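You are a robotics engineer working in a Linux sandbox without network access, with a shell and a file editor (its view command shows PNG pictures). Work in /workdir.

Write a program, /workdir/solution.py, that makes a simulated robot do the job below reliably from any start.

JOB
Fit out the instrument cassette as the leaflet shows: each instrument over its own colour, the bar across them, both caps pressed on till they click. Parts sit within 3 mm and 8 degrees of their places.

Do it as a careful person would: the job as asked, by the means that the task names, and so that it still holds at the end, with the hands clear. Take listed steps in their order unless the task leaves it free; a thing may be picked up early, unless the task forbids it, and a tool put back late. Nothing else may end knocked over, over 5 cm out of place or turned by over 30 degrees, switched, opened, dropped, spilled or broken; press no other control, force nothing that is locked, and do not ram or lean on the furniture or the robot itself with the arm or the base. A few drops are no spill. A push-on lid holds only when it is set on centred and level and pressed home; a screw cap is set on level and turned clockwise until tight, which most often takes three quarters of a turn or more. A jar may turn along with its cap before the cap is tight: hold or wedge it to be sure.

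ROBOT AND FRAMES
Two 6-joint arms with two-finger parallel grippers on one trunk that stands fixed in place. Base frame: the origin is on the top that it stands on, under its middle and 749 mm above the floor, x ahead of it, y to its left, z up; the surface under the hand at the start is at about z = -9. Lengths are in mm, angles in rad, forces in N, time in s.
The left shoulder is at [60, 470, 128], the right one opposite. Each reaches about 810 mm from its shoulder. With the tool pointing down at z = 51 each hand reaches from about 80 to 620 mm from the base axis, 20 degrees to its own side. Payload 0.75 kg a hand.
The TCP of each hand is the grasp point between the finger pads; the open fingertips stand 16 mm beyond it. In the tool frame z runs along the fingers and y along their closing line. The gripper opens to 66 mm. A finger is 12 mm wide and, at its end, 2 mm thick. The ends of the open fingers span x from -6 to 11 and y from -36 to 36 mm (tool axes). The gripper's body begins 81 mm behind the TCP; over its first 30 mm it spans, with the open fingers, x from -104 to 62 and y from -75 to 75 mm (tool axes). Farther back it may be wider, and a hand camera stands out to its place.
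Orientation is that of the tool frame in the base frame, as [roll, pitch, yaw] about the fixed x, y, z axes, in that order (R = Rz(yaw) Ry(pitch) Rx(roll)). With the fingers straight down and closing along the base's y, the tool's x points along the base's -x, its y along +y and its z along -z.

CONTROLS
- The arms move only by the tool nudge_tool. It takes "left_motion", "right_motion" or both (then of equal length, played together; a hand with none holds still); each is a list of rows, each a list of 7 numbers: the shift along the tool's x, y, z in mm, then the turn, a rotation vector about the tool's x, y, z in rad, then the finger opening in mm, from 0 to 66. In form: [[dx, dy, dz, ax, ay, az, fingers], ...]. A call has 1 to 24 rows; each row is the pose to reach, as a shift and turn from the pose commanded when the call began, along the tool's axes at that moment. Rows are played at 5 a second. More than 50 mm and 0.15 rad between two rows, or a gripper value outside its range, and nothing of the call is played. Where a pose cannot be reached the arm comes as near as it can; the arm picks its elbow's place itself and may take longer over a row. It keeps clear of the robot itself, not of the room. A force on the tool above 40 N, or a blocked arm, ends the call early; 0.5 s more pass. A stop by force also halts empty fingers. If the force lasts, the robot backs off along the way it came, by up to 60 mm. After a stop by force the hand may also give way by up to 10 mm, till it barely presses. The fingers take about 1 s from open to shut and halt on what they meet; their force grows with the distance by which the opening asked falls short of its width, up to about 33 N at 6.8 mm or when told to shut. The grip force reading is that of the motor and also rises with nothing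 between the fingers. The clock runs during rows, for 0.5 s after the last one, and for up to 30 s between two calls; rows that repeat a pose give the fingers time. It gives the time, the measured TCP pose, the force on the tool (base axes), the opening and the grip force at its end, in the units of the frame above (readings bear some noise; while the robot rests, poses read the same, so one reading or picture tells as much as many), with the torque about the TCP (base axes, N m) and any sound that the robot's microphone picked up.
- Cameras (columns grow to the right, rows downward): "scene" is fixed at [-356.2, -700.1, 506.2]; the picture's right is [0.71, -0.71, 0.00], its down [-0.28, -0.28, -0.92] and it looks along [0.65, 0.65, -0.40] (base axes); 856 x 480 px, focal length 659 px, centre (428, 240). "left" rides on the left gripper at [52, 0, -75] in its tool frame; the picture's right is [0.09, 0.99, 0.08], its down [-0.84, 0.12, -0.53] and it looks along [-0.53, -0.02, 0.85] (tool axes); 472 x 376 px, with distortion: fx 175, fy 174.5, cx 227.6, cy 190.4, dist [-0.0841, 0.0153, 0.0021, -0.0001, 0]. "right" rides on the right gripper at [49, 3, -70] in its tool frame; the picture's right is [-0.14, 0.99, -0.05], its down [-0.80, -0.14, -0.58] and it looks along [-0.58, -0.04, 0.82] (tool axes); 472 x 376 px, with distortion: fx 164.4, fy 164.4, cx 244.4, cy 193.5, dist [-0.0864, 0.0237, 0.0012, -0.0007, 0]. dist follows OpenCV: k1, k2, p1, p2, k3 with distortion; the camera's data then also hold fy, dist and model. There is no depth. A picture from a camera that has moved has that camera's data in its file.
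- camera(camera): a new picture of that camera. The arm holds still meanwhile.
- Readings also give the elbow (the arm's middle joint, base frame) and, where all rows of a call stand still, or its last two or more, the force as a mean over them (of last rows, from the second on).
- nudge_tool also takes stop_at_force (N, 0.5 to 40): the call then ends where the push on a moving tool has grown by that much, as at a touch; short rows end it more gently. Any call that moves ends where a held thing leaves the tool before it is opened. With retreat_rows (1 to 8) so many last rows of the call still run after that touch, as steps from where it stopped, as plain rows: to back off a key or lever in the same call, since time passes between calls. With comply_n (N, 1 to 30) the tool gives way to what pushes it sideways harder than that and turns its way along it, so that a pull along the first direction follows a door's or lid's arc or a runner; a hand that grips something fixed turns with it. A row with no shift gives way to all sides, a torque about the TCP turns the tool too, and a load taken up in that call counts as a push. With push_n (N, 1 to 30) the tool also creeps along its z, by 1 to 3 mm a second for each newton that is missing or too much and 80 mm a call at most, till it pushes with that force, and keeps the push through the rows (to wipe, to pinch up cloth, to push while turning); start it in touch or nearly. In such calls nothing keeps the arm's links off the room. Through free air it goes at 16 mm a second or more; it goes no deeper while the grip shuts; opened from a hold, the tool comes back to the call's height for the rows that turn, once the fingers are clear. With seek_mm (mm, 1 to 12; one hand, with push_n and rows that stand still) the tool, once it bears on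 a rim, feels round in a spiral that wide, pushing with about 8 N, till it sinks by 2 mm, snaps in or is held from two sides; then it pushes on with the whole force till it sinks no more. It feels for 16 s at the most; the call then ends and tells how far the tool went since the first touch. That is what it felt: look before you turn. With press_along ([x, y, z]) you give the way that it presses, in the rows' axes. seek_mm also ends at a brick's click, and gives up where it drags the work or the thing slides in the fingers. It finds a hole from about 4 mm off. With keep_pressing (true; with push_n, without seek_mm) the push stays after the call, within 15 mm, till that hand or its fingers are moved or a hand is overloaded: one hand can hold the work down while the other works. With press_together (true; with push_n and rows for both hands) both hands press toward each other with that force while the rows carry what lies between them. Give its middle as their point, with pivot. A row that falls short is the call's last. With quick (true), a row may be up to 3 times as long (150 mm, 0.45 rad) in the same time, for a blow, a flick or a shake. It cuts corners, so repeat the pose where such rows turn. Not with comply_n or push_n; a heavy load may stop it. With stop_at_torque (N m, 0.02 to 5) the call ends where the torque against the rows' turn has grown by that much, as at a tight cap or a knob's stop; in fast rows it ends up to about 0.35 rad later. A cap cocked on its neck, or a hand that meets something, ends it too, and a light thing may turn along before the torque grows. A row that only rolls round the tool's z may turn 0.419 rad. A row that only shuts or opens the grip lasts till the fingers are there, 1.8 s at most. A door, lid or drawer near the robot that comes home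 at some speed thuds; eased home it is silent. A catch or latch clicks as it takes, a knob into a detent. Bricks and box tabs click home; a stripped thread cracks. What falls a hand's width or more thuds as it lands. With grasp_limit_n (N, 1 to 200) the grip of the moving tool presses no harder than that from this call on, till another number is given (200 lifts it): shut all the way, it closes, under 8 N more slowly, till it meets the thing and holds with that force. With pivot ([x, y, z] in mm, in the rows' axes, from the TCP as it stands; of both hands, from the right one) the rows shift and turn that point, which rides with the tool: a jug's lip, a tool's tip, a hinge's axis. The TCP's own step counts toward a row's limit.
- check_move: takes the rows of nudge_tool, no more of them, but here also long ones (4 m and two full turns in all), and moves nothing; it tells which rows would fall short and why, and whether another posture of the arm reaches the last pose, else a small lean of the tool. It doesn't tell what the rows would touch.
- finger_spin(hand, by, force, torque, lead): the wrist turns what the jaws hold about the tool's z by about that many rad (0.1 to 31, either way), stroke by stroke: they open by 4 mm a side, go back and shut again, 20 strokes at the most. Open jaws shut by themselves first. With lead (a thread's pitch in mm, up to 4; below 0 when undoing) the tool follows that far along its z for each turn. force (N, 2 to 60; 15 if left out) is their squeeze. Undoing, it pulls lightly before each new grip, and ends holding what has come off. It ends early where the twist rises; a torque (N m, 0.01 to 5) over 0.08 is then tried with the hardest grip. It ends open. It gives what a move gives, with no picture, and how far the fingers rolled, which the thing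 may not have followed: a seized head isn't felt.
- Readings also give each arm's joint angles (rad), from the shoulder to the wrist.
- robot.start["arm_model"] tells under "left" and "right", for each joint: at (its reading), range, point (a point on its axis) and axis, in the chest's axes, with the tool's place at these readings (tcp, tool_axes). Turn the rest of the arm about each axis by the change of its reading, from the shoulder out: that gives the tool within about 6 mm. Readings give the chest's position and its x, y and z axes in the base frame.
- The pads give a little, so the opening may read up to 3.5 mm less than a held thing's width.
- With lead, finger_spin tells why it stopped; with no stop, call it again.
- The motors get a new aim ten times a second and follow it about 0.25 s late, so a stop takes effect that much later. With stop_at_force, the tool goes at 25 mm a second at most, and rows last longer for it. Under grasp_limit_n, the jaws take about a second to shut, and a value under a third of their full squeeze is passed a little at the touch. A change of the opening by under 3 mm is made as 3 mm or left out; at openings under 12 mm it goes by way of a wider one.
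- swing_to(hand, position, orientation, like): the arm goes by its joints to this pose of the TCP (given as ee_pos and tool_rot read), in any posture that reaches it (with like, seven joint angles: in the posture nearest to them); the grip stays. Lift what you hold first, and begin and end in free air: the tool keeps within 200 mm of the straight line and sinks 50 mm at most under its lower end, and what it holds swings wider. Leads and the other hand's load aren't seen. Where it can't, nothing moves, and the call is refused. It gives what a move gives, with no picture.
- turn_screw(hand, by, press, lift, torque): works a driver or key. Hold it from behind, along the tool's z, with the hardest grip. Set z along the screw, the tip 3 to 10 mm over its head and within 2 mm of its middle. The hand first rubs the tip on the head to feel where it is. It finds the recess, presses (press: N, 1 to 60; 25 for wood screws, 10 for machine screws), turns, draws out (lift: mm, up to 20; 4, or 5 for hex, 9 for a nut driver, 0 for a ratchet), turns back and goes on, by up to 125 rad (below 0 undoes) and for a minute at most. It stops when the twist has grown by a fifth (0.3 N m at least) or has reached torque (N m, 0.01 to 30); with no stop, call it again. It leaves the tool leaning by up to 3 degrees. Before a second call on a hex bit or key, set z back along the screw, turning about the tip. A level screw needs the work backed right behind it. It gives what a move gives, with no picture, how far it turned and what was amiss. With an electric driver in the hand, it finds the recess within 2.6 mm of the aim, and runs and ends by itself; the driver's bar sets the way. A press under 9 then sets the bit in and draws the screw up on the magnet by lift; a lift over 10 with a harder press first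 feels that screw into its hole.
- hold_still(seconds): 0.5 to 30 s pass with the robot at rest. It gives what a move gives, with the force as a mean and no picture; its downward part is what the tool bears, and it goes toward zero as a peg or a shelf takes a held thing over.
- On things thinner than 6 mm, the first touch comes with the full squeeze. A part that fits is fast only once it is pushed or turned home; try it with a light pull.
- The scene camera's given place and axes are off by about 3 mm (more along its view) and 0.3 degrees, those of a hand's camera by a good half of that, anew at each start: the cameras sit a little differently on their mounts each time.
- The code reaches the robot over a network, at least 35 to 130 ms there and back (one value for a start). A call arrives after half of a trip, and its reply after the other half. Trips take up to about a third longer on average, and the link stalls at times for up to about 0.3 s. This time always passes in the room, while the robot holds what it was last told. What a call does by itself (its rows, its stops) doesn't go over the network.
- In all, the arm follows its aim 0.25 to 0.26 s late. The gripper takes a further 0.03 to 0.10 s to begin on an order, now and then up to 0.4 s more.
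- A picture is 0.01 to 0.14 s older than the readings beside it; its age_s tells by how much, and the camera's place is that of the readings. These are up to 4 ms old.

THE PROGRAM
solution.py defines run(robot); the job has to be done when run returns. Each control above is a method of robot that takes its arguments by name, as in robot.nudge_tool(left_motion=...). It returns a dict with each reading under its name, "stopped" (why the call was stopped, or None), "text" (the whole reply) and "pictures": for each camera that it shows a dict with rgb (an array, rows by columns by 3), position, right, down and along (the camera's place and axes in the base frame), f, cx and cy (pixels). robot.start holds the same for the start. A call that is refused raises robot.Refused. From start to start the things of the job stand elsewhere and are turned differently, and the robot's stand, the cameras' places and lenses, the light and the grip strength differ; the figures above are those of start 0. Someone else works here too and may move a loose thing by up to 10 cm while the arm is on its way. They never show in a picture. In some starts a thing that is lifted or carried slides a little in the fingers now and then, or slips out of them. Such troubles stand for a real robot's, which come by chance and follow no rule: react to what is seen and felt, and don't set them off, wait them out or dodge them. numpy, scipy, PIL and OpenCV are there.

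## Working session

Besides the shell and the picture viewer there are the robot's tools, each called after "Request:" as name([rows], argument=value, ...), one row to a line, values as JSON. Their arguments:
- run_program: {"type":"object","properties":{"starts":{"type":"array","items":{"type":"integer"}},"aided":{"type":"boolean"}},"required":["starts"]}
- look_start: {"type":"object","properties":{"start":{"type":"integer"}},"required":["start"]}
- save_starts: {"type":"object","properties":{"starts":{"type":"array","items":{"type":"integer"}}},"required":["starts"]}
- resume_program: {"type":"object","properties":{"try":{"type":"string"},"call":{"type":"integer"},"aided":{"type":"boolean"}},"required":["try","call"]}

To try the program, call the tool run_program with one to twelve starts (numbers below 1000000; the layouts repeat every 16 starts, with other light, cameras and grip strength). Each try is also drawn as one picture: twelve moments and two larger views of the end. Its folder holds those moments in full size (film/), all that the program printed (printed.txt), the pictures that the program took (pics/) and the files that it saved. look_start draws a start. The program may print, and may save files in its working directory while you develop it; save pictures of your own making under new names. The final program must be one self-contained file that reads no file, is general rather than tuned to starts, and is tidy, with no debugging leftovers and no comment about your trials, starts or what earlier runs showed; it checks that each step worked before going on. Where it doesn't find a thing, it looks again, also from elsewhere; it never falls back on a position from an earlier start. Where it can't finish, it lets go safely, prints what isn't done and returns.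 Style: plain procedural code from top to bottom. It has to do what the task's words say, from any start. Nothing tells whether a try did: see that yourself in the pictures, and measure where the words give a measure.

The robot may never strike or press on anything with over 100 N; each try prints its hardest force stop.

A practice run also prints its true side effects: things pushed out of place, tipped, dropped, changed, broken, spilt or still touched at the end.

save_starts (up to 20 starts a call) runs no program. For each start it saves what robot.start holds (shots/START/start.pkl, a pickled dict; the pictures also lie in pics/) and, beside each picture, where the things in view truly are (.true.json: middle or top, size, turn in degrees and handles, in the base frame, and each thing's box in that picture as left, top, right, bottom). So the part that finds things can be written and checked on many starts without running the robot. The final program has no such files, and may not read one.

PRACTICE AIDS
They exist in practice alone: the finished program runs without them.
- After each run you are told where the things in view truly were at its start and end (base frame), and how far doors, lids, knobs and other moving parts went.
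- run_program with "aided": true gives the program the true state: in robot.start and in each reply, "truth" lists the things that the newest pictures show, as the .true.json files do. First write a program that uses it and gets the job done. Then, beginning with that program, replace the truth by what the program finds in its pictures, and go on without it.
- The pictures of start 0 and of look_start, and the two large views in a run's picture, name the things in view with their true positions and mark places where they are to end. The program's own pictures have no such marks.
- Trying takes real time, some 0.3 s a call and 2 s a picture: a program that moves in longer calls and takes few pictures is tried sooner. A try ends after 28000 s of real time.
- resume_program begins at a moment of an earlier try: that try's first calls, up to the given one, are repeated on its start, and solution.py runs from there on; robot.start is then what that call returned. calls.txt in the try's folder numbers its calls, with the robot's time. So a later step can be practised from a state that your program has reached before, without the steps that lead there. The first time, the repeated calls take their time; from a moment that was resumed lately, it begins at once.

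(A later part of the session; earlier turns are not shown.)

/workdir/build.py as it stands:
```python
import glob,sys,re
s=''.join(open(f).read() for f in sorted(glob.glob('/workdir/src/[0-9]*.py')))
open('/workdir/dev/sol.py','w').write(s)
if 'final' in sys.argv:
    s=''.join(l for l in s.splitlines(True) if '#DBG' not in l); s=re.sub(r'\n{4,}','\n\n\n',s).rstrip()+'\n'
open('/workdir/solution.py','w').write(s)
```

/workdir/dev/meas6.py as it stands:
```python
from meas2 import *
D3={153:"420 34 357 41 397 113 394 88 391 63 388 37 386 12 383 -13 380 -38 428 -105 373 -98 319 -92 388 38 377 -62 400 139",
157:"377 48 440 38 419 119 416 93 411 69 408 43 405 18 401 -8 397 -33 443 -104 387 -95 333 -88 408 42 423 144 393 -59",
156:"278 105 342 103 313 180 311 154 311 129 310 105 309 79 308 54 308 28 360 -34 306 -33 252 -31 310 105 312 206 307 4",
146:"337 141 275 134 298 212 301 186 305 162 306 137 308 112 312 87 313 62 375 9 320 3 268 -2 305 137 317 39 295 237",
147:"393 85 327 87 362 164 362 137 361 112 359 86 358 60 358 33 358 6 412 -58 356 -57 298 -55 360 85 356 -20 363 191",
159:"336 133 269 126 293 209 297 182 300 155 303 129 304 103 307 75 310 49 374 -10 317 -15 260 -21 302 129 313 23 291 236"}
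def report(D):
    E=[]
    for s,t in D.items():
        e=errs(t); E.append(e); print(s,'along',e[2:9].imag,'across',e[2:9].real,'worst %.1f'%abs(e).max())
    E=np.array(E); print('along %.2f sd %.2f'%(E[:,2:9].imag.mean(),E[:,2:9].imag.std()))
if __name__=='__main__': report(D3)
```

Request:
run_program(starts=[148,149,150,151,152,154,155,158,160,169,173,193])

```text
start 148: the program ran to its end; ended at 718 s after 550 calls; force stops 0; side effects: none; picture: runs/054_start148/film.png
truly, at the start (base frame, mm): instrument comb middle [472.0, 12.0, 9.0], turned 89.0 degrees; instrument comb middle [133.0, -9.0, 9.0], turned 93.0 degrees; red mirror middle [278.0, 406.0, 18.0], turned -109.0 degrees; orange probe middle [252.0, 329.0, 18.0], turned -109.0 degrees; yellow explorer middle [239.0, 290.0, 18.0], turned 71.0 degrees; green scaler middle [292.0, 444.0, 18.0], turned -109.0 degrees; blue plugger middle [319.0, 520.0, 18.0], turned -109.0 degrees; purple burnisher middle [266.0, 366.0, 18.0], turned -109.0 degrees; black excavator middle [305.0, 482.0, 18.0], turned -109.0 degrees; dappen pot middle [297.0, -167.0, 15.0], turned 92.0 degrees; bur holder middle [524.0, -360.0, 19.0], turned 105.0 degrees; pellet dispenser middle [353.0, -372.0, 15.0], turned -91.0 degrees; hold-down bar middle [362.0, -236.0, 5.0], turned 29.0 degrees; bar cap middle [521.0, 540.0, 6.0], turned 24.0 degrees; bar cap middle [402.0, 309.0, 6.0], turned 106.0 degrees; instrument cassette middle [350.0, 64.0, 22.0], turned -89.0 degrees
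truly, at the end (base frame, mm): instrument comb middle [317.0, 90.0, 13.0], turned -89.0 degrees; instrument comb middle [383.0, 91.0, 13.0], turned 91.0 degrees; red mirror middle [350.0, 169.0, 18.0], turned -90.0 degrees; orange probe middle [349.0, 142.0, 18.0], turned -89.0 degrees; yellow explorer middle [350.0, 116.0, 18.0], turned -89.0 degrees; green scaler middle [350.0, 90.0, 18.0], turned -90.0 degrees; blue plugger middle [350.0, 65.0, 18.0], turned -89.0 degrees; purple burnisher middle [351.0, 38.0, 18.0], turned -90.0 degrees; black excavator middle [351.0, 11.0, 18.0], turned -89.0 degrees; dappen pot middle [408.0, -51.0, 19.0], turned -33.0 degrees; bur holder middle [351.0, -51.0, 23.0], turned -89.0 degrees; pellet dispenser middle [296.0, -52.0, 19.0], turned 91.0 degrees; hold-down bar middle [350.0, 90.0, 30.0], turned 91.0 degrees; bar cap middle [351.0, -14.0, 44.0], turned -136.0 degrees; bar cap middle [349.0, 195.0, 44.0], turned -89.0 degrees; model molar middle [329.0, -472.0, 30.0], turned -89.0 degrees
The cassette is fitted out.

start 149: the program ran to its end; ended at 698 s after 549 calls; force stops 0; side effects: none; picture: runs/054_start149/film.png
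truly, at the start (base frame, mm): instrument comb middle [299.0, -118.0, 2.0], turned -8.0 degrees; instrument comb middle [144.0, -6.0, 2.0], turned 83.0 degrees; red mirror middle [458.0, 403.0, 11.0], turned -113.0 degrees; orange probe middle [504.0, 511.0, 11.0], turned -113.0 degrees; yellow explorer middle [415.0, 295.0, 11.0], turned 67.0 degrees; green scaler middle [489.0, 475.0, 11.0], turned -113.0 degrees; blue plugger middle [474.0, 440.0, 11.0], turned -113.0 degrees; purple burnisher middle [445.0, 367.0, 11.0], turned -113.0 degrees; black excavator middle [429.0, 331.0, 11.0], turned -113.0 degrees; dappen pot middle [604.0, -153.0, 8.0], turned 92.0 degrees; bur holder middle [112.0, -262.0, 12.0], turned 121.0 degrees; pellet dispenser middle [281.0, -292.0, 8.0], turned -63.0 degrees; hold-down bar middle [319.0, -206.0, -2.0], turned -22.0 degrees; bar cap middle [264.0, 286.0, 0.0], turned -76.0 degrees; bar cap middle [156.0, 349.0, 0.0], turned -77.0 degrees; instrument cassette middle [369.0, 91.0, 15.0], turned -91.0 degrees
truly, at the end (base frame, mm): instrument comb middle [402.0, 115.0, 6.0], turned -91.0 degrees; instrument comb middle [339.0, 116.0, 6.0], turned -91.0 degrees; red mirror middle [372.0, 191.0, 11.0], turned -92.0 degrees; orange probe middle [371.0, 165.0, 11.0], turned -92.0 degrees; yellow explorer middle [371.0, 140.0, 11.0], turned -91.0 degrees; green scaler middle [370.0, 116.0, 11.0], turned -91.0 degrees; blue plugger middle [369.0, 91.0, 11.0], turned -91.0 degrees; purple burnisher middle [369.0, 65.0, 11.0], turned -91.0 degrees; black excavator middle [369.0, 40.0, 11.0], turned -91.0 degrees; dappen pot middle [422.0, -22.0, 12.0], turned 132.0 degrees; bur holder middle [367.0, -21.0, 16.0], turned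 -91.0 degrees; pellet dispenser middle [314.0, -20.0, 12.0], turned -91.0 degrees; hold-down bar middle [370.0, 115.0, 23.0], turned -91.0 degrees; bar cap middle [372.0, 216.0, 37.0], turned -179.0 degrees; bar cap middle [368.0, 15.0, 37.0], turned 89.0 degrees; model molar middle [340.0, -421.0, 23.0], turned -95.0 degrees
The cassette is fitted out.

start 150: the program ran to its end; ended at 691 s after 544 calls; force stops 0; side effects: none; picture: runs/054_start150/film.png
truly, at the start (base frame, mm): instrument comb middle [507.0, -302.0, 9.0], turned 148.0 degrees; instrument comb middle [188.0, -258.0, 9.0], turned -28.0 degrees; red mirror middle [356.0, 332.0, 17.0], turned -98.0 degrees; orange probe middle [372.0, 449.0, 17.0], turned -98.0 degrees; yellow explorer middle [344.0, 255.0, 17.0], turned 82.0 degrees; green scaler middle [367.0, 409.0, 17.0], turned 82.0 degrees; blue plugger middle [377.0, 487.0, 17.0], turned -98.0 degrees; purple burnisher middle [361.0, 371.0, 17.0], turned -98.0 degrees; black excavator middle [350.0, 294.0, 17.0], turned -98.0 degrees; dappen pot middle [140.0, -66.0, 15.0], turned 102.0 degrees; bur holder middle [158.0, 10.0, 18.0], turned -82.0 degrees; pellet dispenser middle [403.0, -168.0, 15.0], turned -82.0 degrees; hold-down bar middle [390.0, -217.0, 5.0], turned 13.0 degrees; bar cap middle [488.0, 446.0, 6.0], turned 149.0 degrees; bar cap middle [455.0, 262.0, 6.0], turned 103.0 degrees; instrument cassette middle [348.0, 72.0, 21.0], turned -92.0 degrees
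truly, at the end (base frame, mm): instrument comb middle [318.0, 97.0, 12.0], turned -91.0 degrees; instrument comb middle [382.0, 95.0, 12.0], turned -92.0 degrees; red mirror middle [352.0, 171.0, 17.0], turned -92.0 degrees; orange probe middle [352.0, 145.0, 17.0], turned -92.0 degrees; yellow explorer middle [351.0, 121.0, 17.0], turned -92.0 degrees; green scaler middle [351.0, 96.0, 17.0], turned -91.0 degrees; blue plugger middle [349.0, 71.0, 17.0], turned -92.0 degrees; purple burnisher middle [348.0, 46.0, 17.0], turned -92.0 degrees; black excavator middle [348.0, 20.0, 17.0], turned -92.0 degrees; dappen pot middle [401.0, -41.0, 18.0], turned 165.0 degrees; bur holder middle [346.0, -39.0, 22.0], turned 88.0 degrees; pellet dispenser middle [292.0, -39.0, 18.0], turned -92.0 degrees; hold-down bar middle [349.0, 96.0, 29.0], turned 89.0 degrees; bar cap middle [352.0, 197.0, 43.0], turned 0.0 degrees; bar cap middle [347.0, -4.0, 43.0], turned 91.0 degrees; model molar middle [309.0, -466.0, 27.0], turned -92.0 degrees
The cassette is fitted out.

start 151: the program ran to its end; ended at 952 s after 699 calls; force stops 0; side effects: none; picture: runs/054_start151/film.png
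truly, at the start (base frame, mm): instrument comb middle [339.0, -92.0, 9.0], turned 3.0 degrees; instrument comb middle [413.0, -164.0, 9.0], turned 2.0 degrees; red mirror middle [261.0, 366.0, 18.0], turned -92.0 degrees; orange probe middle [267.0, 531.0, 18.0], turned -92.0 degrees; yellow explorer middle [263.0, 448.0, 18.0], turned 88.0 degrees; green scaler middle [257.0, 282.0, 18.0], turned 88.0 degrees; blue plugger middle [265.0, 490.0, 18.0], turned -92.0 degrees; purple burnisher middle [258.0, 324.0, 18.0], turned -92.0 degrees; black excavator middle [262.0, 407.0, 18.0], turned -92.0 degrees; dappen pot middle [496.0, -95.0, 15.0], turned -9.0 degrees; bur holder middle [440.0, -265.0, 19.0], turned 157.0 degrees; pellet dispenser middle [231.0, 20.0, 15.0], turned -48.0 degrees; hold-down bar middle [289.0, -197.0, 4.0], turned 1.0 degrees; bar cap middle [428.0, 589.0, 6.0], turned 76.0 degrees; bar cap middle [497.0, 158.0, 6.0], turned 57.0 degrees; instrument cassette middle [379.0, 99.0, 22.0], turned -89.0 degrees
truly, at the end (base frame, mm): instrument comb middle [412.0, 127.0, 13.0], turned 91.0 degrees; instrument comb middle [345.0, 126.0, 13.0], turned -89.0 degrees; red mirror middle [378.0, 206.0, 18.0], turned -88.0 degrees; orange probe middle [377.0, 179.0, 18.0], turned -89.0 degrees; yellow explorer middle [378.0, 153.0, 18.0], turned -88.0 degrees; green scaler middle [379.0, 126.0, 18.0], turned -88.0 degrees; blue plugger middle [378.0, 99.0, 18.0], turned -89.0 degrees; purple burnisher middle [379.0, 74.0, 18.0], turned -89.0 degrees; black excavator middle [380.0, 47.0, 18.0], turned -89.0 degrees; dappen pot middle [439.0, -17.0, 19.0], turned 81.0 degrees; bur holder middle [381.0, -18.0, 23.0], turned -88.0 degrees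; pellet dispenser middle [324.0, -20.0, 19.0], turned 91.0 degrees; hold-down bar middle [379.0, 127.0, 31.0], turned -89.0 degrees; bar cap middle [375.0, 234.0, 45.0], turned -41.0 degrees; bar cap middle [381.0, 20.0, 45.0], turned -44.0 degrees; model molar middle [377.0, -441.0, 29.0], turned -57.0 degrees
Trying again: the orange does not sit right
Trying again: the blue does not sit right
The cassette is fitted out.

start 152: the program ran to its end; ended at 770 s after 593 calls; force stops 0; side effects: none; picture: runs/054_start152/film.png
truly, at the start (base frame, mm): instrument comb middle [182.0, -7.0, 2.0], turned -82.0 degrees; instrument comb middle [130.0, -276.0, 2.0], turned -93.0 degrees; red mirror middle [376.0, 466.0, 11.0], turned 87.0 degrees; orange probe middle [367.0, 267.0, 11.0], turned 87.0 degrees; yellow explorer middle [374.0, 426.0, 11.0], turned -93.0 degrees; green scaler middle [371.0, 346.0, 11.0], turned 87.0 degrees; blue plugger middle [369.0, 307.0, 11.0], turned 87.0 degrees; purple burnisher middle [372.0, 386.0, 11.0], turned 87.0 degrees; black excavator middle [364.0, 228.0, 11.0], turned -93.0 degrees; dappen pot middle [472.0, -255.0, 8.0], turned -150.0 degrees; bur holder middle [460.0, -400.0, 12.0], turned -119.0 degrees; pellet dispenser middle [264.0, -264.0, 8.0], turned 66.0 degrees; hold-down bar middle [355.0, -206.0, -2.0], turned -4.0 degrees; bar cap middle [238.0, 168.0, 0.0], turned 29.0 degrees; bar cap middle [597.0, 368.0, 0.0], turned 17.0 degrees; instrument cassette middle [350.0, 38.0, 15.0], turned -90.0 degrees
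truly, at the end (base frame, mm): instrument comb middle [383.0, 62.0, 6.0], turned 90.0 degrees; instrument comb middle [320.0, 61.0, 6.0], turned -90.0 degrees; red mirror middle [352.0, 138.0, 11.0], turned -89.0 degrees; orange probe middle [350.0, 112.0, 11.0], turned -90.0 degrees; yellow explorer middle [351.0, 87.0, 11.0], turned -89.0 degrees; green scaler middle [352.0, 62.0, 11.0], turned -90.0 degrees; blue plugger middle [352.0, 36.0, 11.0], turned -90.0 degrees; purple burnisher middle [352.0, 10.0, 11.0], turned -90.0 degrees; black excavator middle [351.0, -14.0, 11.0], turned -90.0 degrees; dappen pot middle [407.0, -78.0, 12.0], turned 45.0 degrees; bur holder middle [352.0, -77.0, 16.0], turned 90.0 degrees; pellet dispenser middle [297.0, -77.0, 12.0], turned -90.0 degrees; hold-down bar middle [351.0, 62.0, 23.0], turned -90.0 degrees; bar cap middle [352.0, 163.0, 37.0], turned -43.0 degrees; bar cap middle [352.0, -40.0, 37.0], turned -27.0 degrees; model premolar middle [300.0, -465.0, 25.0], turned -107.0 degrees
Trying again: the comb has moved
The cassette is fitted out.

start 154: the program ran to its end; ended at 773 s after 603 calls; force stops 0; side effects: none; picture: runs/054_start154/film.png
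truly, at the start (base frame, mm): instrument comb middle [158.0, 33.0, 5.0], turned -100.0 degrees; instrument comb middle [428.0, -380.0, 5.0], turned -89.0 degrees; red mirror middle [272.0, 324.0, 14.0], turned -118.0 degrees; orange probe middle [253.0, 289.0, 14.0], turned -118.0 degrees; yellow explorer middle [234.0, 253.0, 14.0], turned 62.0 degrees; green scaler middle [347.0, 466.0, 14.0], turned -118.0 degrees; blue plugger middle [310.0, 396.0, 14.0], turned -118.0 degrees; purple burnisher middle [329.0, 431.0, 14.0], turned -118.0 degrees; black excavator middle [291.0, 360.0, 14.0], turned -118.0 degrees; dappen pot middle [505.0, -292.0, 12.0], turned -149.0 degrees; bur holder middle [43.0, -128.0, 15.0], turned 42.0 degrees; pellet dispenser middle [224.0, -365.0, 12.0], turned 105.0 degrees; hold-down bar middle [206.0, -238.0, 1.0], turned -3.0 degrees; bar cap middle [201.0, 502.0, 3.0], turned 55.0 degrees; bar cap middle [394.0, 248.0, 3.0], turned -178.0 degrees; instrument cassette middle [354.0, 31.0, 19.0], turned -94.0 degrees
truly, at the end (base frame, mm): instrument comb middle [391.0, 54.0, 9.0], turned 86.0 degrees; instrument comb middle [326.0, 58.0, 9.0], turned -94.0 degrees; red mirror middle [363.0, 133.0, 14.0], turned -94.0 degrees; orange probe middle [360.0, 107.0, 14.0], turned -94.0 degrees; yellow explorer middle [360.0, 81.0, 14.0], turned -94.0 degrees; green scaler middle [358.0, 56.0, 14.0], turned -94.0 degrees; blue plugger middle [356.0, 29.0, 14.0], turned -94.0 degrees; purple burnisher middle [354.0, 4.0, 14.0], turned -94.0 degrees; black excavator middle [353.0, -21.0, 14.0], turned -94.0 degrees; dappen pot middle [405.0, -88.0, 15.0], turned -129.0 degrees; bur holder middle [349.0, -84.0, 19.0], turned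 -93.0 degrees; pellet dispenser middle [294.0, -81.0, 15.0], turned 85.0 degrees; hold-down bar middle [358.0, 56.0, 27.0], turned -94.0 degrees; bar cap middle [351.0, -47.0, 41.0], turned 161.0 degrees; bar cap middle [364.0, 159.0, 41.0], turned -4.0 degrees; instrument rest middle [290.0, 359.0, 7.0], turned -118.0 degrees
Trying again: the bur holder has moved
The cassette is fitted out.

start 155: the program ran to its end; ended at 746 s after 556 calls; force stops 0; side effects: none; picture: runs/054_start155/film.png
truly, at the start (base frame, mm): instrument comb middle [295.0, -126.0, 2.0], turned -25.0 degrees; instrument comb middle [374.0, -303.0, 2.0], turned 30.0 degrees; red mirror middle [355.0, 403.0, 11.0], turned -51.0 degrees; orange probe middle [251.0, 529.0, 11.0], turned -51.0 degrees; yellow explorer middle [406.0, 339.0, 11.0], turned -51.0 degrees; green scaler middle [380.0, 370.0, 11.0], turned -51.0 degrees; blue plugger middle [277.0, 498.0, 11.0], turned -51.0 degrees; purple burnisher middle [303.0, 467.0, 11.0], turned -51.0 degrees; black excavator middle [328.0, 434.0, 11.0], turned -51.0 degrees; dappen pot middle [203.0, 109.0, 8.0], turned -57.0 degrees; bur holder middle [622.0, -221.0, 12.0], turned -26.0 degrees; pellet dispenser middle [254.0, -327.0, 8.0], turned 45.0 degrees; hold-down bar middle [296.0, -191.0, -2.0], turned -7.0 degrees; bar cap middle [567.0, 286.0, 0.0], turned -1.0 degrees; bar cap middle [554.0, 511.0, 0.0], turned 177.0 degrees; instrument cassette middle [382.0, 72.0, 15.0], turned -92.0 degrees
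truly, at the end (base frame, mm): instrument comb middle [420.0, 96.0, 6.0], turned -92.0 degrees; instrument comb middle [353.0, 99.0, 6.0], turned -92.0 degrees; red mirror middle [390.0, 177.0, 11.0], turned -92.0 degrees; orange probe middle [388.0, 149.0, 11.0], turned -92.0 degrees; yellow explorer middle [387.0, 124.0, 11.0], turned -92.0 degrees; green scaler middle [386.0, 97.0, 11.0], turned -92.0 degrees; blue plugger middle [385.0, 72.0, 11.0], turned -92.0 degrees; purple burnisher middle [384.0, 44.0, 11.0], turned -92.0 degrees; black excavator middle [383.0, 18.0, 11.0], turned -92.0 degrees; dappen pot middle [438.0, -49.0, 12.0], turned -72.0 degrees; bur holder middle [381.0, -46.0, 16.0], turned 88.0 degrees; pellet dispenser middle [325.0, -44.0, 12.0], turned 178.0 degrees; hold-down bar middle [386.0, 97.0, 24.0], turned -92.0 degrees; bar cap middle [382.0, -8.0, 38.0], turned -2.0 degrees; bar cap middle [390.0, 202.0, 38.0], turned 88.0 degrees; model premolar middle [290.0, -463.0, 20.0], turned -92.0 degrees
The cassette is fitted out.

start 158: the program ran to its end; ended at 887 s after 661 calls; force stops 0; side effects: none; picture: runs/054_start158/film.png
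truly, at the start (base frame, mm): instrument comb middle [167.0, -26.0, 9.0], turned 107.0 degrees; instrument comb middle [366.0, -93.0, 9.0], turned 24.0 degrees; red mirror middle [395.0, 436.0, 18.0], turned -85.0 degrees; orange probe middle [379.0, 593.0, 18.0], turned -85.0 degrees; yellow explorer middle [401.0, 357.0, 18.0], turned 95.0 degrees; green scaler middle [398.0, 396.0, 18.0], turned -85.0 degrees; blue plugger middle [387.0, 515.0, 18.0], turned -85.0 degrees; purple burnisher middle [383.0, 554.0, 18.0], turned -85.0 degrees; black excavator middle [391.0, 475.0, 18.0], turned -85.0 degrees; dappen pot middle [505.0, -173.0, 15.0], turned 161.0 degrees; bur holder middle [395.0, -305.0, 19.0], turned -176.0 degrees; pellet dispenser middle [513.0, -262.0, 15.0], turned 112.0 degrees; hold-down bar middle [337.0, -237.0, 5.0], turned -17.0 degrees; bar cap middle [508.0, 180.0, 7.0], turned -2.0 degrees; bar cap middle [579.0, 390.0, 7.0], turned -48.0 degrees; instrument rest middle [391.0, 475.0, 11.0], turned -85.0 degrees
truly, at the end (base frame, mm): instrument comb middle [426.0, 135.0, 13.0], turned -92.0 degrees; instrument comb middle [362.0, 137.0, 13.0], turned 88.0 degrees; red mirror middle [396.0, 212.0, 18.0], turned -92.0 degrees; orange probe middle [395.0, 187.0, 18.0], turned -92.0 degrees; yellow explorer middle [394.0, 161.0, 18.0], turned -92.0 degrees; green scaler middle [393.0, 136.0, 18.0], turned -92.0 degrees; blue plugger middle [392.0, 111.0, 18.0], turned -92.0 degrees; purple burnisher middle [392.0, 85.0, 18.0], turned -92.0 degrees; black excavator middle [390.0, 59.0, 18.0], turned -92.0 degrees; dappen pot middle [444.0, -4.0, 19.0], turned -107.0 degrees; bur holder middle [389.0, -3.0, 23.0], turned -92.0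 degrees; pellet dispenser middle [334.0, -2.0, 19.0], turned 179.0 degrees; hold-down bar middle [393.0, 135.0, 30.0], turned -92.0 degrees; bar cap middle [390.0, 34.0, 44.0], turned -92.0 degrees; bar cap middle [397.0, 238.0, 44.0], turned 135.0 degrees; model premolar middle [298.0, -426.0, 29.0], turned -92.0 degrees
Trying again: the cassette is not where it was
Trying again: the cassette is not where it was
The cassette is fitted out.

start 160: the program ran to its end; ended at 704 s after 554 calls; force stops 0; side effects: none; picture: runs/054_start160/film.png
truly, at the start (base frame, mm): instrument comb middle [418.0, -399.0, 1.0], turned 33.0 degrees; instrument comb middle [184.0, -121.0, 1.0], turned -99.0 degrees; red mirror middle [300.0, 365.0, 10.0], turned -86.0 degrees; orange probe middle [295.0, 444.0, 10.0], turned -86.0 degrees; yellow explorer middle [313.0, 203.0, 10.0], turned 94.0 degrees; green scaler middle [298.0, 404.0, 10.0], turned -86.0 degrees; blue plugger middle [303.0, 324.0, 10.0], turned -86.0 degrees; purple burnisher middle [309.0, 243.0, 10.0], turned 94.0 degrees; black excavator middle [307.0, 283.0, 10.0], turned -86.0 degrees; dappen pot middle [387.0, -271.0, 8.0], turned 80.0 degrees; bur holder middle [343.0, -212.0, 12.0], turned -45.0 degrees; pellet dispenser middle [420.0, -224.0, 8.0], turned -36.0 degrees; hold-down bar middle [258.0, -298.0, -3.0], turned -6.0 degrees; bar cap middle [559.0, 464.0, -1.0], turned -169.0 degrees; bar cap middle [464.0, 255.0, -1.0], turned 51.0 degrees; instrument cassette middle [374.0, 22.0, 15.0], turned -91.0 degrees
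truly, at the end (base frame, mm): instrument comb middle [342.0, 47.0, 5.0], turned 89.0 degrees; instrument comb middle [408.0, 45.0, 5.0], turned -91.0 degrees; red mirror middle [377.0, 124.0, 10.0], turned -92.0 degrees; orange probe middle [376.0, 97.0, 10.0], turned -92.0 degrees; yellow explorer middle [375.0, 73.0, 10.0], turned -92.0 degrees; green scaler middle [375.0, 46.0, 10.0], turned -92.0 degrees; blue plugger middle [374.0, 20.0, 10.0], turned -92.0 degrees; purple burnisher middle [374.0, -5.0, 10.0], turned -92.0 degrees; black excavator middle [373.0, -32.0, 10.0], turned -92.0 degrees; dappen pot middle [427.0, -94.0, 12.0], turned -24.0 degrees; bur holder middle [372.0, -94.0, 15.0], turned 89.0 degrees; pellet dispenser middle [317.0, -92.0, 12.0], turned 179.0 degrees; hold-down bar middle [375.0, 47.0, 23.0], turned -91.0 degrees; bar cap middle [377.0, 150.0, 37.0], turned 75.0 degrees; bar cap middle [373.0, -56.0, 37.0], turned 89.0 degrees; instrument rest middle [303.0, 324.0, 3.0], turned -86.0 degrees
The cassette is fitted out.

start 169: the program ran to its end; ended at 764 s after 585 calls; force stops 0; side effects: none; picture: runs/054_start169/film.png
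truly, at the start (base frame, mm): instrument comb middle [176.0, 8.0, 8.0], turned -113.0 degrees; instrument comb middle [255.0, -180.0, 8.0], turned -47.0 degrees; red mirror middle [349.0, 271.0, 17.0], turned 99.0 degrees; orange probe middle [317.0, 465.0, 17.0], turned -81.0 degrees; yellow explorer middle [353.0, 234.0, 17.0], turned 99.0 degrees; green scaler middle [329.0, 388.0, 17.0], turned -81.0 degrees; blue plugger middle [335.0, 350.0, 17.0], turned -81.0 degrees; purple burnisher middle [323.0, 427.0, 17.0], turned -81.0 degrees; black excavator middle [343.0, 310.0, 17.0], turned 99.0 degrees; dappen pot middle [230.0, -368.0, 14.0], turned 156.0 degrees; bur holder middle [393.0, -392.0, 18.0], turned -117.0 degrees; pellet dispenser middle [509.0, -291.0, 14.0], turned 42.0 degrees; hold-down bar middle [296.0, -290.0, 4.0], turned -10.0 degrees; bar cap middle [493.0, -30.0, 6.0], turned 19.0 degrees; bar cap middle [523.0, 362.0, 6.0], turned 49.0 degrees; instrument cassette middle [385.0, 12.0, 21.0], turned -96.0 degrees
truly, at the end (base frame, mm): instrument comb middle [421.0, 36.0, 12.0], turned 84.0 degrees; instrument comb middle [358.0, 43.0, 12.0], turned -96.0 degrees; red mirror middle [398.0, 115.0, 17.0], turned -96.0 degrees; orange probe middle [395.0, 90.0, 17.0], turned -96.0 degrees; yellow explorer middle [392.0, 64.0, 17.0], turned -96.0 degrees; green scaler middle [390.0, 39.0, 17.0], turned -96.0 degrees; blue plugger middle [386.0, 14.0, 17.0], turned -96.0 degrees; purple burnisher middle [385.0, -10.0, 17.0], turned -96.0 degrees; black excavator middle [381.0, -36.0, 17.0], turned -96.0 degrees; dappen pot middle [429.0, -102.0, 18.0], turned -53.0 degrees; bur holder middle [375.0, -96.0, 22.0], turned 84.0 degrees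; pellet dispenser middle [320.0, -91.0, 18.0], turned 82.0 degrees; hold-down bar middle [389.0, 40.0, 29.0], turned -96.0 degrees; bar cap middle [378.0, -60.0, 43.0], turned 128.0 degrees; bar cap middle [400.0, 141.0, 43.0], turned 59.0 degrees; instrument rest middle [336.0, 349.0, 10.0], turned -81.0 degrees
The cassette is fitted out.

start 173: the program ran to its end; ended at 762 s after 573 calls; force stops 0; side effects: none; picture: runs/054_start173/film.png
truly, at the start (base frame, mm): instrument comb middle [349.0, -184.0, 4.0], turned -15.0 degrees; instrument comb middle [353.0, -432.0, 4.0], turned -18.0 degrees; red mirror middle [341.0, 346.0, 13.0], turned -125.0 degrees; orange probe middle [431.0, 478.0, 13.0], turned -124.0 degrees; yellow explorer middle [296.0, 280.0, 13.0], turned -124.0 degrees; green scaler middle [386.0, 412.0, 13.0], turned -124.0 degrees; blue plugger middle [318.0, 313.0, 13.0], turned -124.0 degrees; purple burnisher middle [409.0, 445.0, 13.0], turned -124.0 degrees; black excavator middle [363.0, 379.0, 13.0], turned -124.0 degrees; dappen pot middle [108.0, -341.0, 11.0], turned -108.0 degrees; bur holder middle [567.0, -333.0, 14.0], turned -18.0 degrees; pellet dispenser middle [222.0, -69.0, 11.0], turned 11.0 degrees; hold-down bar middle [399.0, -287.0, 0.0], turned -33.0 degrees; bar cap middle [230.0, 91.0, 2.0], turned 115.0 degrees; bar cap middle [552.0, 241.0, 2.0], turned 65.0 degrees; instrument cassette middle [403.0, 17.0, 17.0], turned -99.0 degrees
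truly, at the end (base frame, mm): instrument comb middle [377.0, 45.0, 8.0], turned -99.0 degrees; instrument comb middle [441.0, 36.0, 8.0], turned -98.0 degrees; red mirror middle [421.0, 117.0, 13.0], turned -99.0 degrees; orange probe middle [417.0, 91.0, 13.0], turned -99.0 degrees; yellow explorer middle [414.0, 65.0, 13.0], turned -99.0 degrees; green scaler middle [409.0, 40.0, 13.0], turned -98.0 degrees; blue plugger middle [405.0, 15.0, 13.0], turned -99.0 degrees; purple burnisher middle [402.0, -10.0, 13.0], turned -99.0 degrees; black excavator middle [398.0, -36.0, 13.0], turned -99.0 degrees; dappen pot middle [444.0, -106.0, 14.0], turned 97.0 degrees; bur holder middle [389.0, -97.0, 18.0], turned 81.0 degrees; pellet dispenser middle [333.0, -89.0, 14.0], turned -8.0 degrees; hold-down bar middle [409.0, 41.0, 26.0], turned -98.0 degrees; bar cap middle [424.0, 143.0, 40.0], turned 37.0 degrees; bar cap middle [394.0, -61.0, 40.0], turned -53.0 degrees; instrument rest middle [364.0, 380.0, 6.0], turned -124.0 degrees
The cassette is fitted out.

start 193: the program ran to its end; ended at 1068 s after 876 calls; force stops 0; side effects: none; picture: runs/054_start193/film.png
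truly, at the start (base frame, mm): instrument comb middle [97.0, 139.0, 1.0], turned 24.0 degrees; instrument comb middle [210.0, -183.0, 1.0], turned 34.0 degrees; red mirror middle [276.0, 499.0, 10.0], turned -89.0 degrees; orange probe middle [276.0, 540.0, 10.0], turned -89.0 degrees; yellow explorer middle [283.0, 292.0, 10.0], turned 91.0 degrees; green scaler middle [281.0, 332.0, 10.0], turned -89.0 degrees; blue plugger middle [279.0, 416.0, 10.0], turned -89.0 degrees; purple burnisher middle [281.0, 375.0, 10.0], turned -89.0 degrees; black excavator middle [278.0, 458.0, 10.0], turned -89.0 degrees; dappen pot middle [146.0, -39.0, 7.0], turned 90.0 degrees; bur holder middle [69.0, -224.0, 11.0], turned -45.0 degrees; pellet dispenser middle [304.0, -250.0, 7.0], turned -59.0 degrees; hold-down bar middle [210.0, -107.0, -4.0], turned 12.0 degrees; bar cap middle [385.0, 607.0, -2.0], turned 96.0 degrees; model premolar middle [395.0, -491.0, 20.0], turned -84.0 degrees; model molar middle [390.0, -437.0, 19.0], turned -84.0 degrees
truly, at the end (base frame, mm): instrument comb middle [341.0, 126.0, 5.0], turned -84.0 degrees; instrument comb middle [274.0, 119.0, 5.0], turned -84.0 degrees; red mirror middle [300.0, 202.0, 10.0], turned -84.0 degrees; orange probe middle [302.0, 175.0, 10.0], turned -84.0 degrees; yellow explorer middle [305.0, 149.0, 10.0], turned -84.0 degrees; green scaler middle [307.0, 122.0, 10.0], turned -84.0 degrees; blue plugger middle [311.0, 96.0, 10.0], turned -84.0 degrees; purple burnisher middle [313.0, 69.0, 10.0], turned -84.0 degrees; black excavator middle [316.0, 43.0, 10.0], turned -84.0 degrees; dappen pot middle [379.0, -17.0, 11.0], turned 23.0 degrees; bur holder middle [322.0, -21.0, 15.0], turned 96.0 degrees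; pellet dispenser middle [265.0, -28.0, 11.0], turned -84.0 degrees; hold-down bar middle [307.0, 122.0, 23.0], turned 96.0 degrees; bar cap middle [296.0, 229.0, 37.0], turned 132.0 degrees; bar cap middle [318.0, 16.0, 37.0], turned 94.0 degrees; model molar middle [340.0, -442.0, 19.0], turned -84.0 degrees
Trying again: the cap is not where it was
The cassette is fitted out.
```

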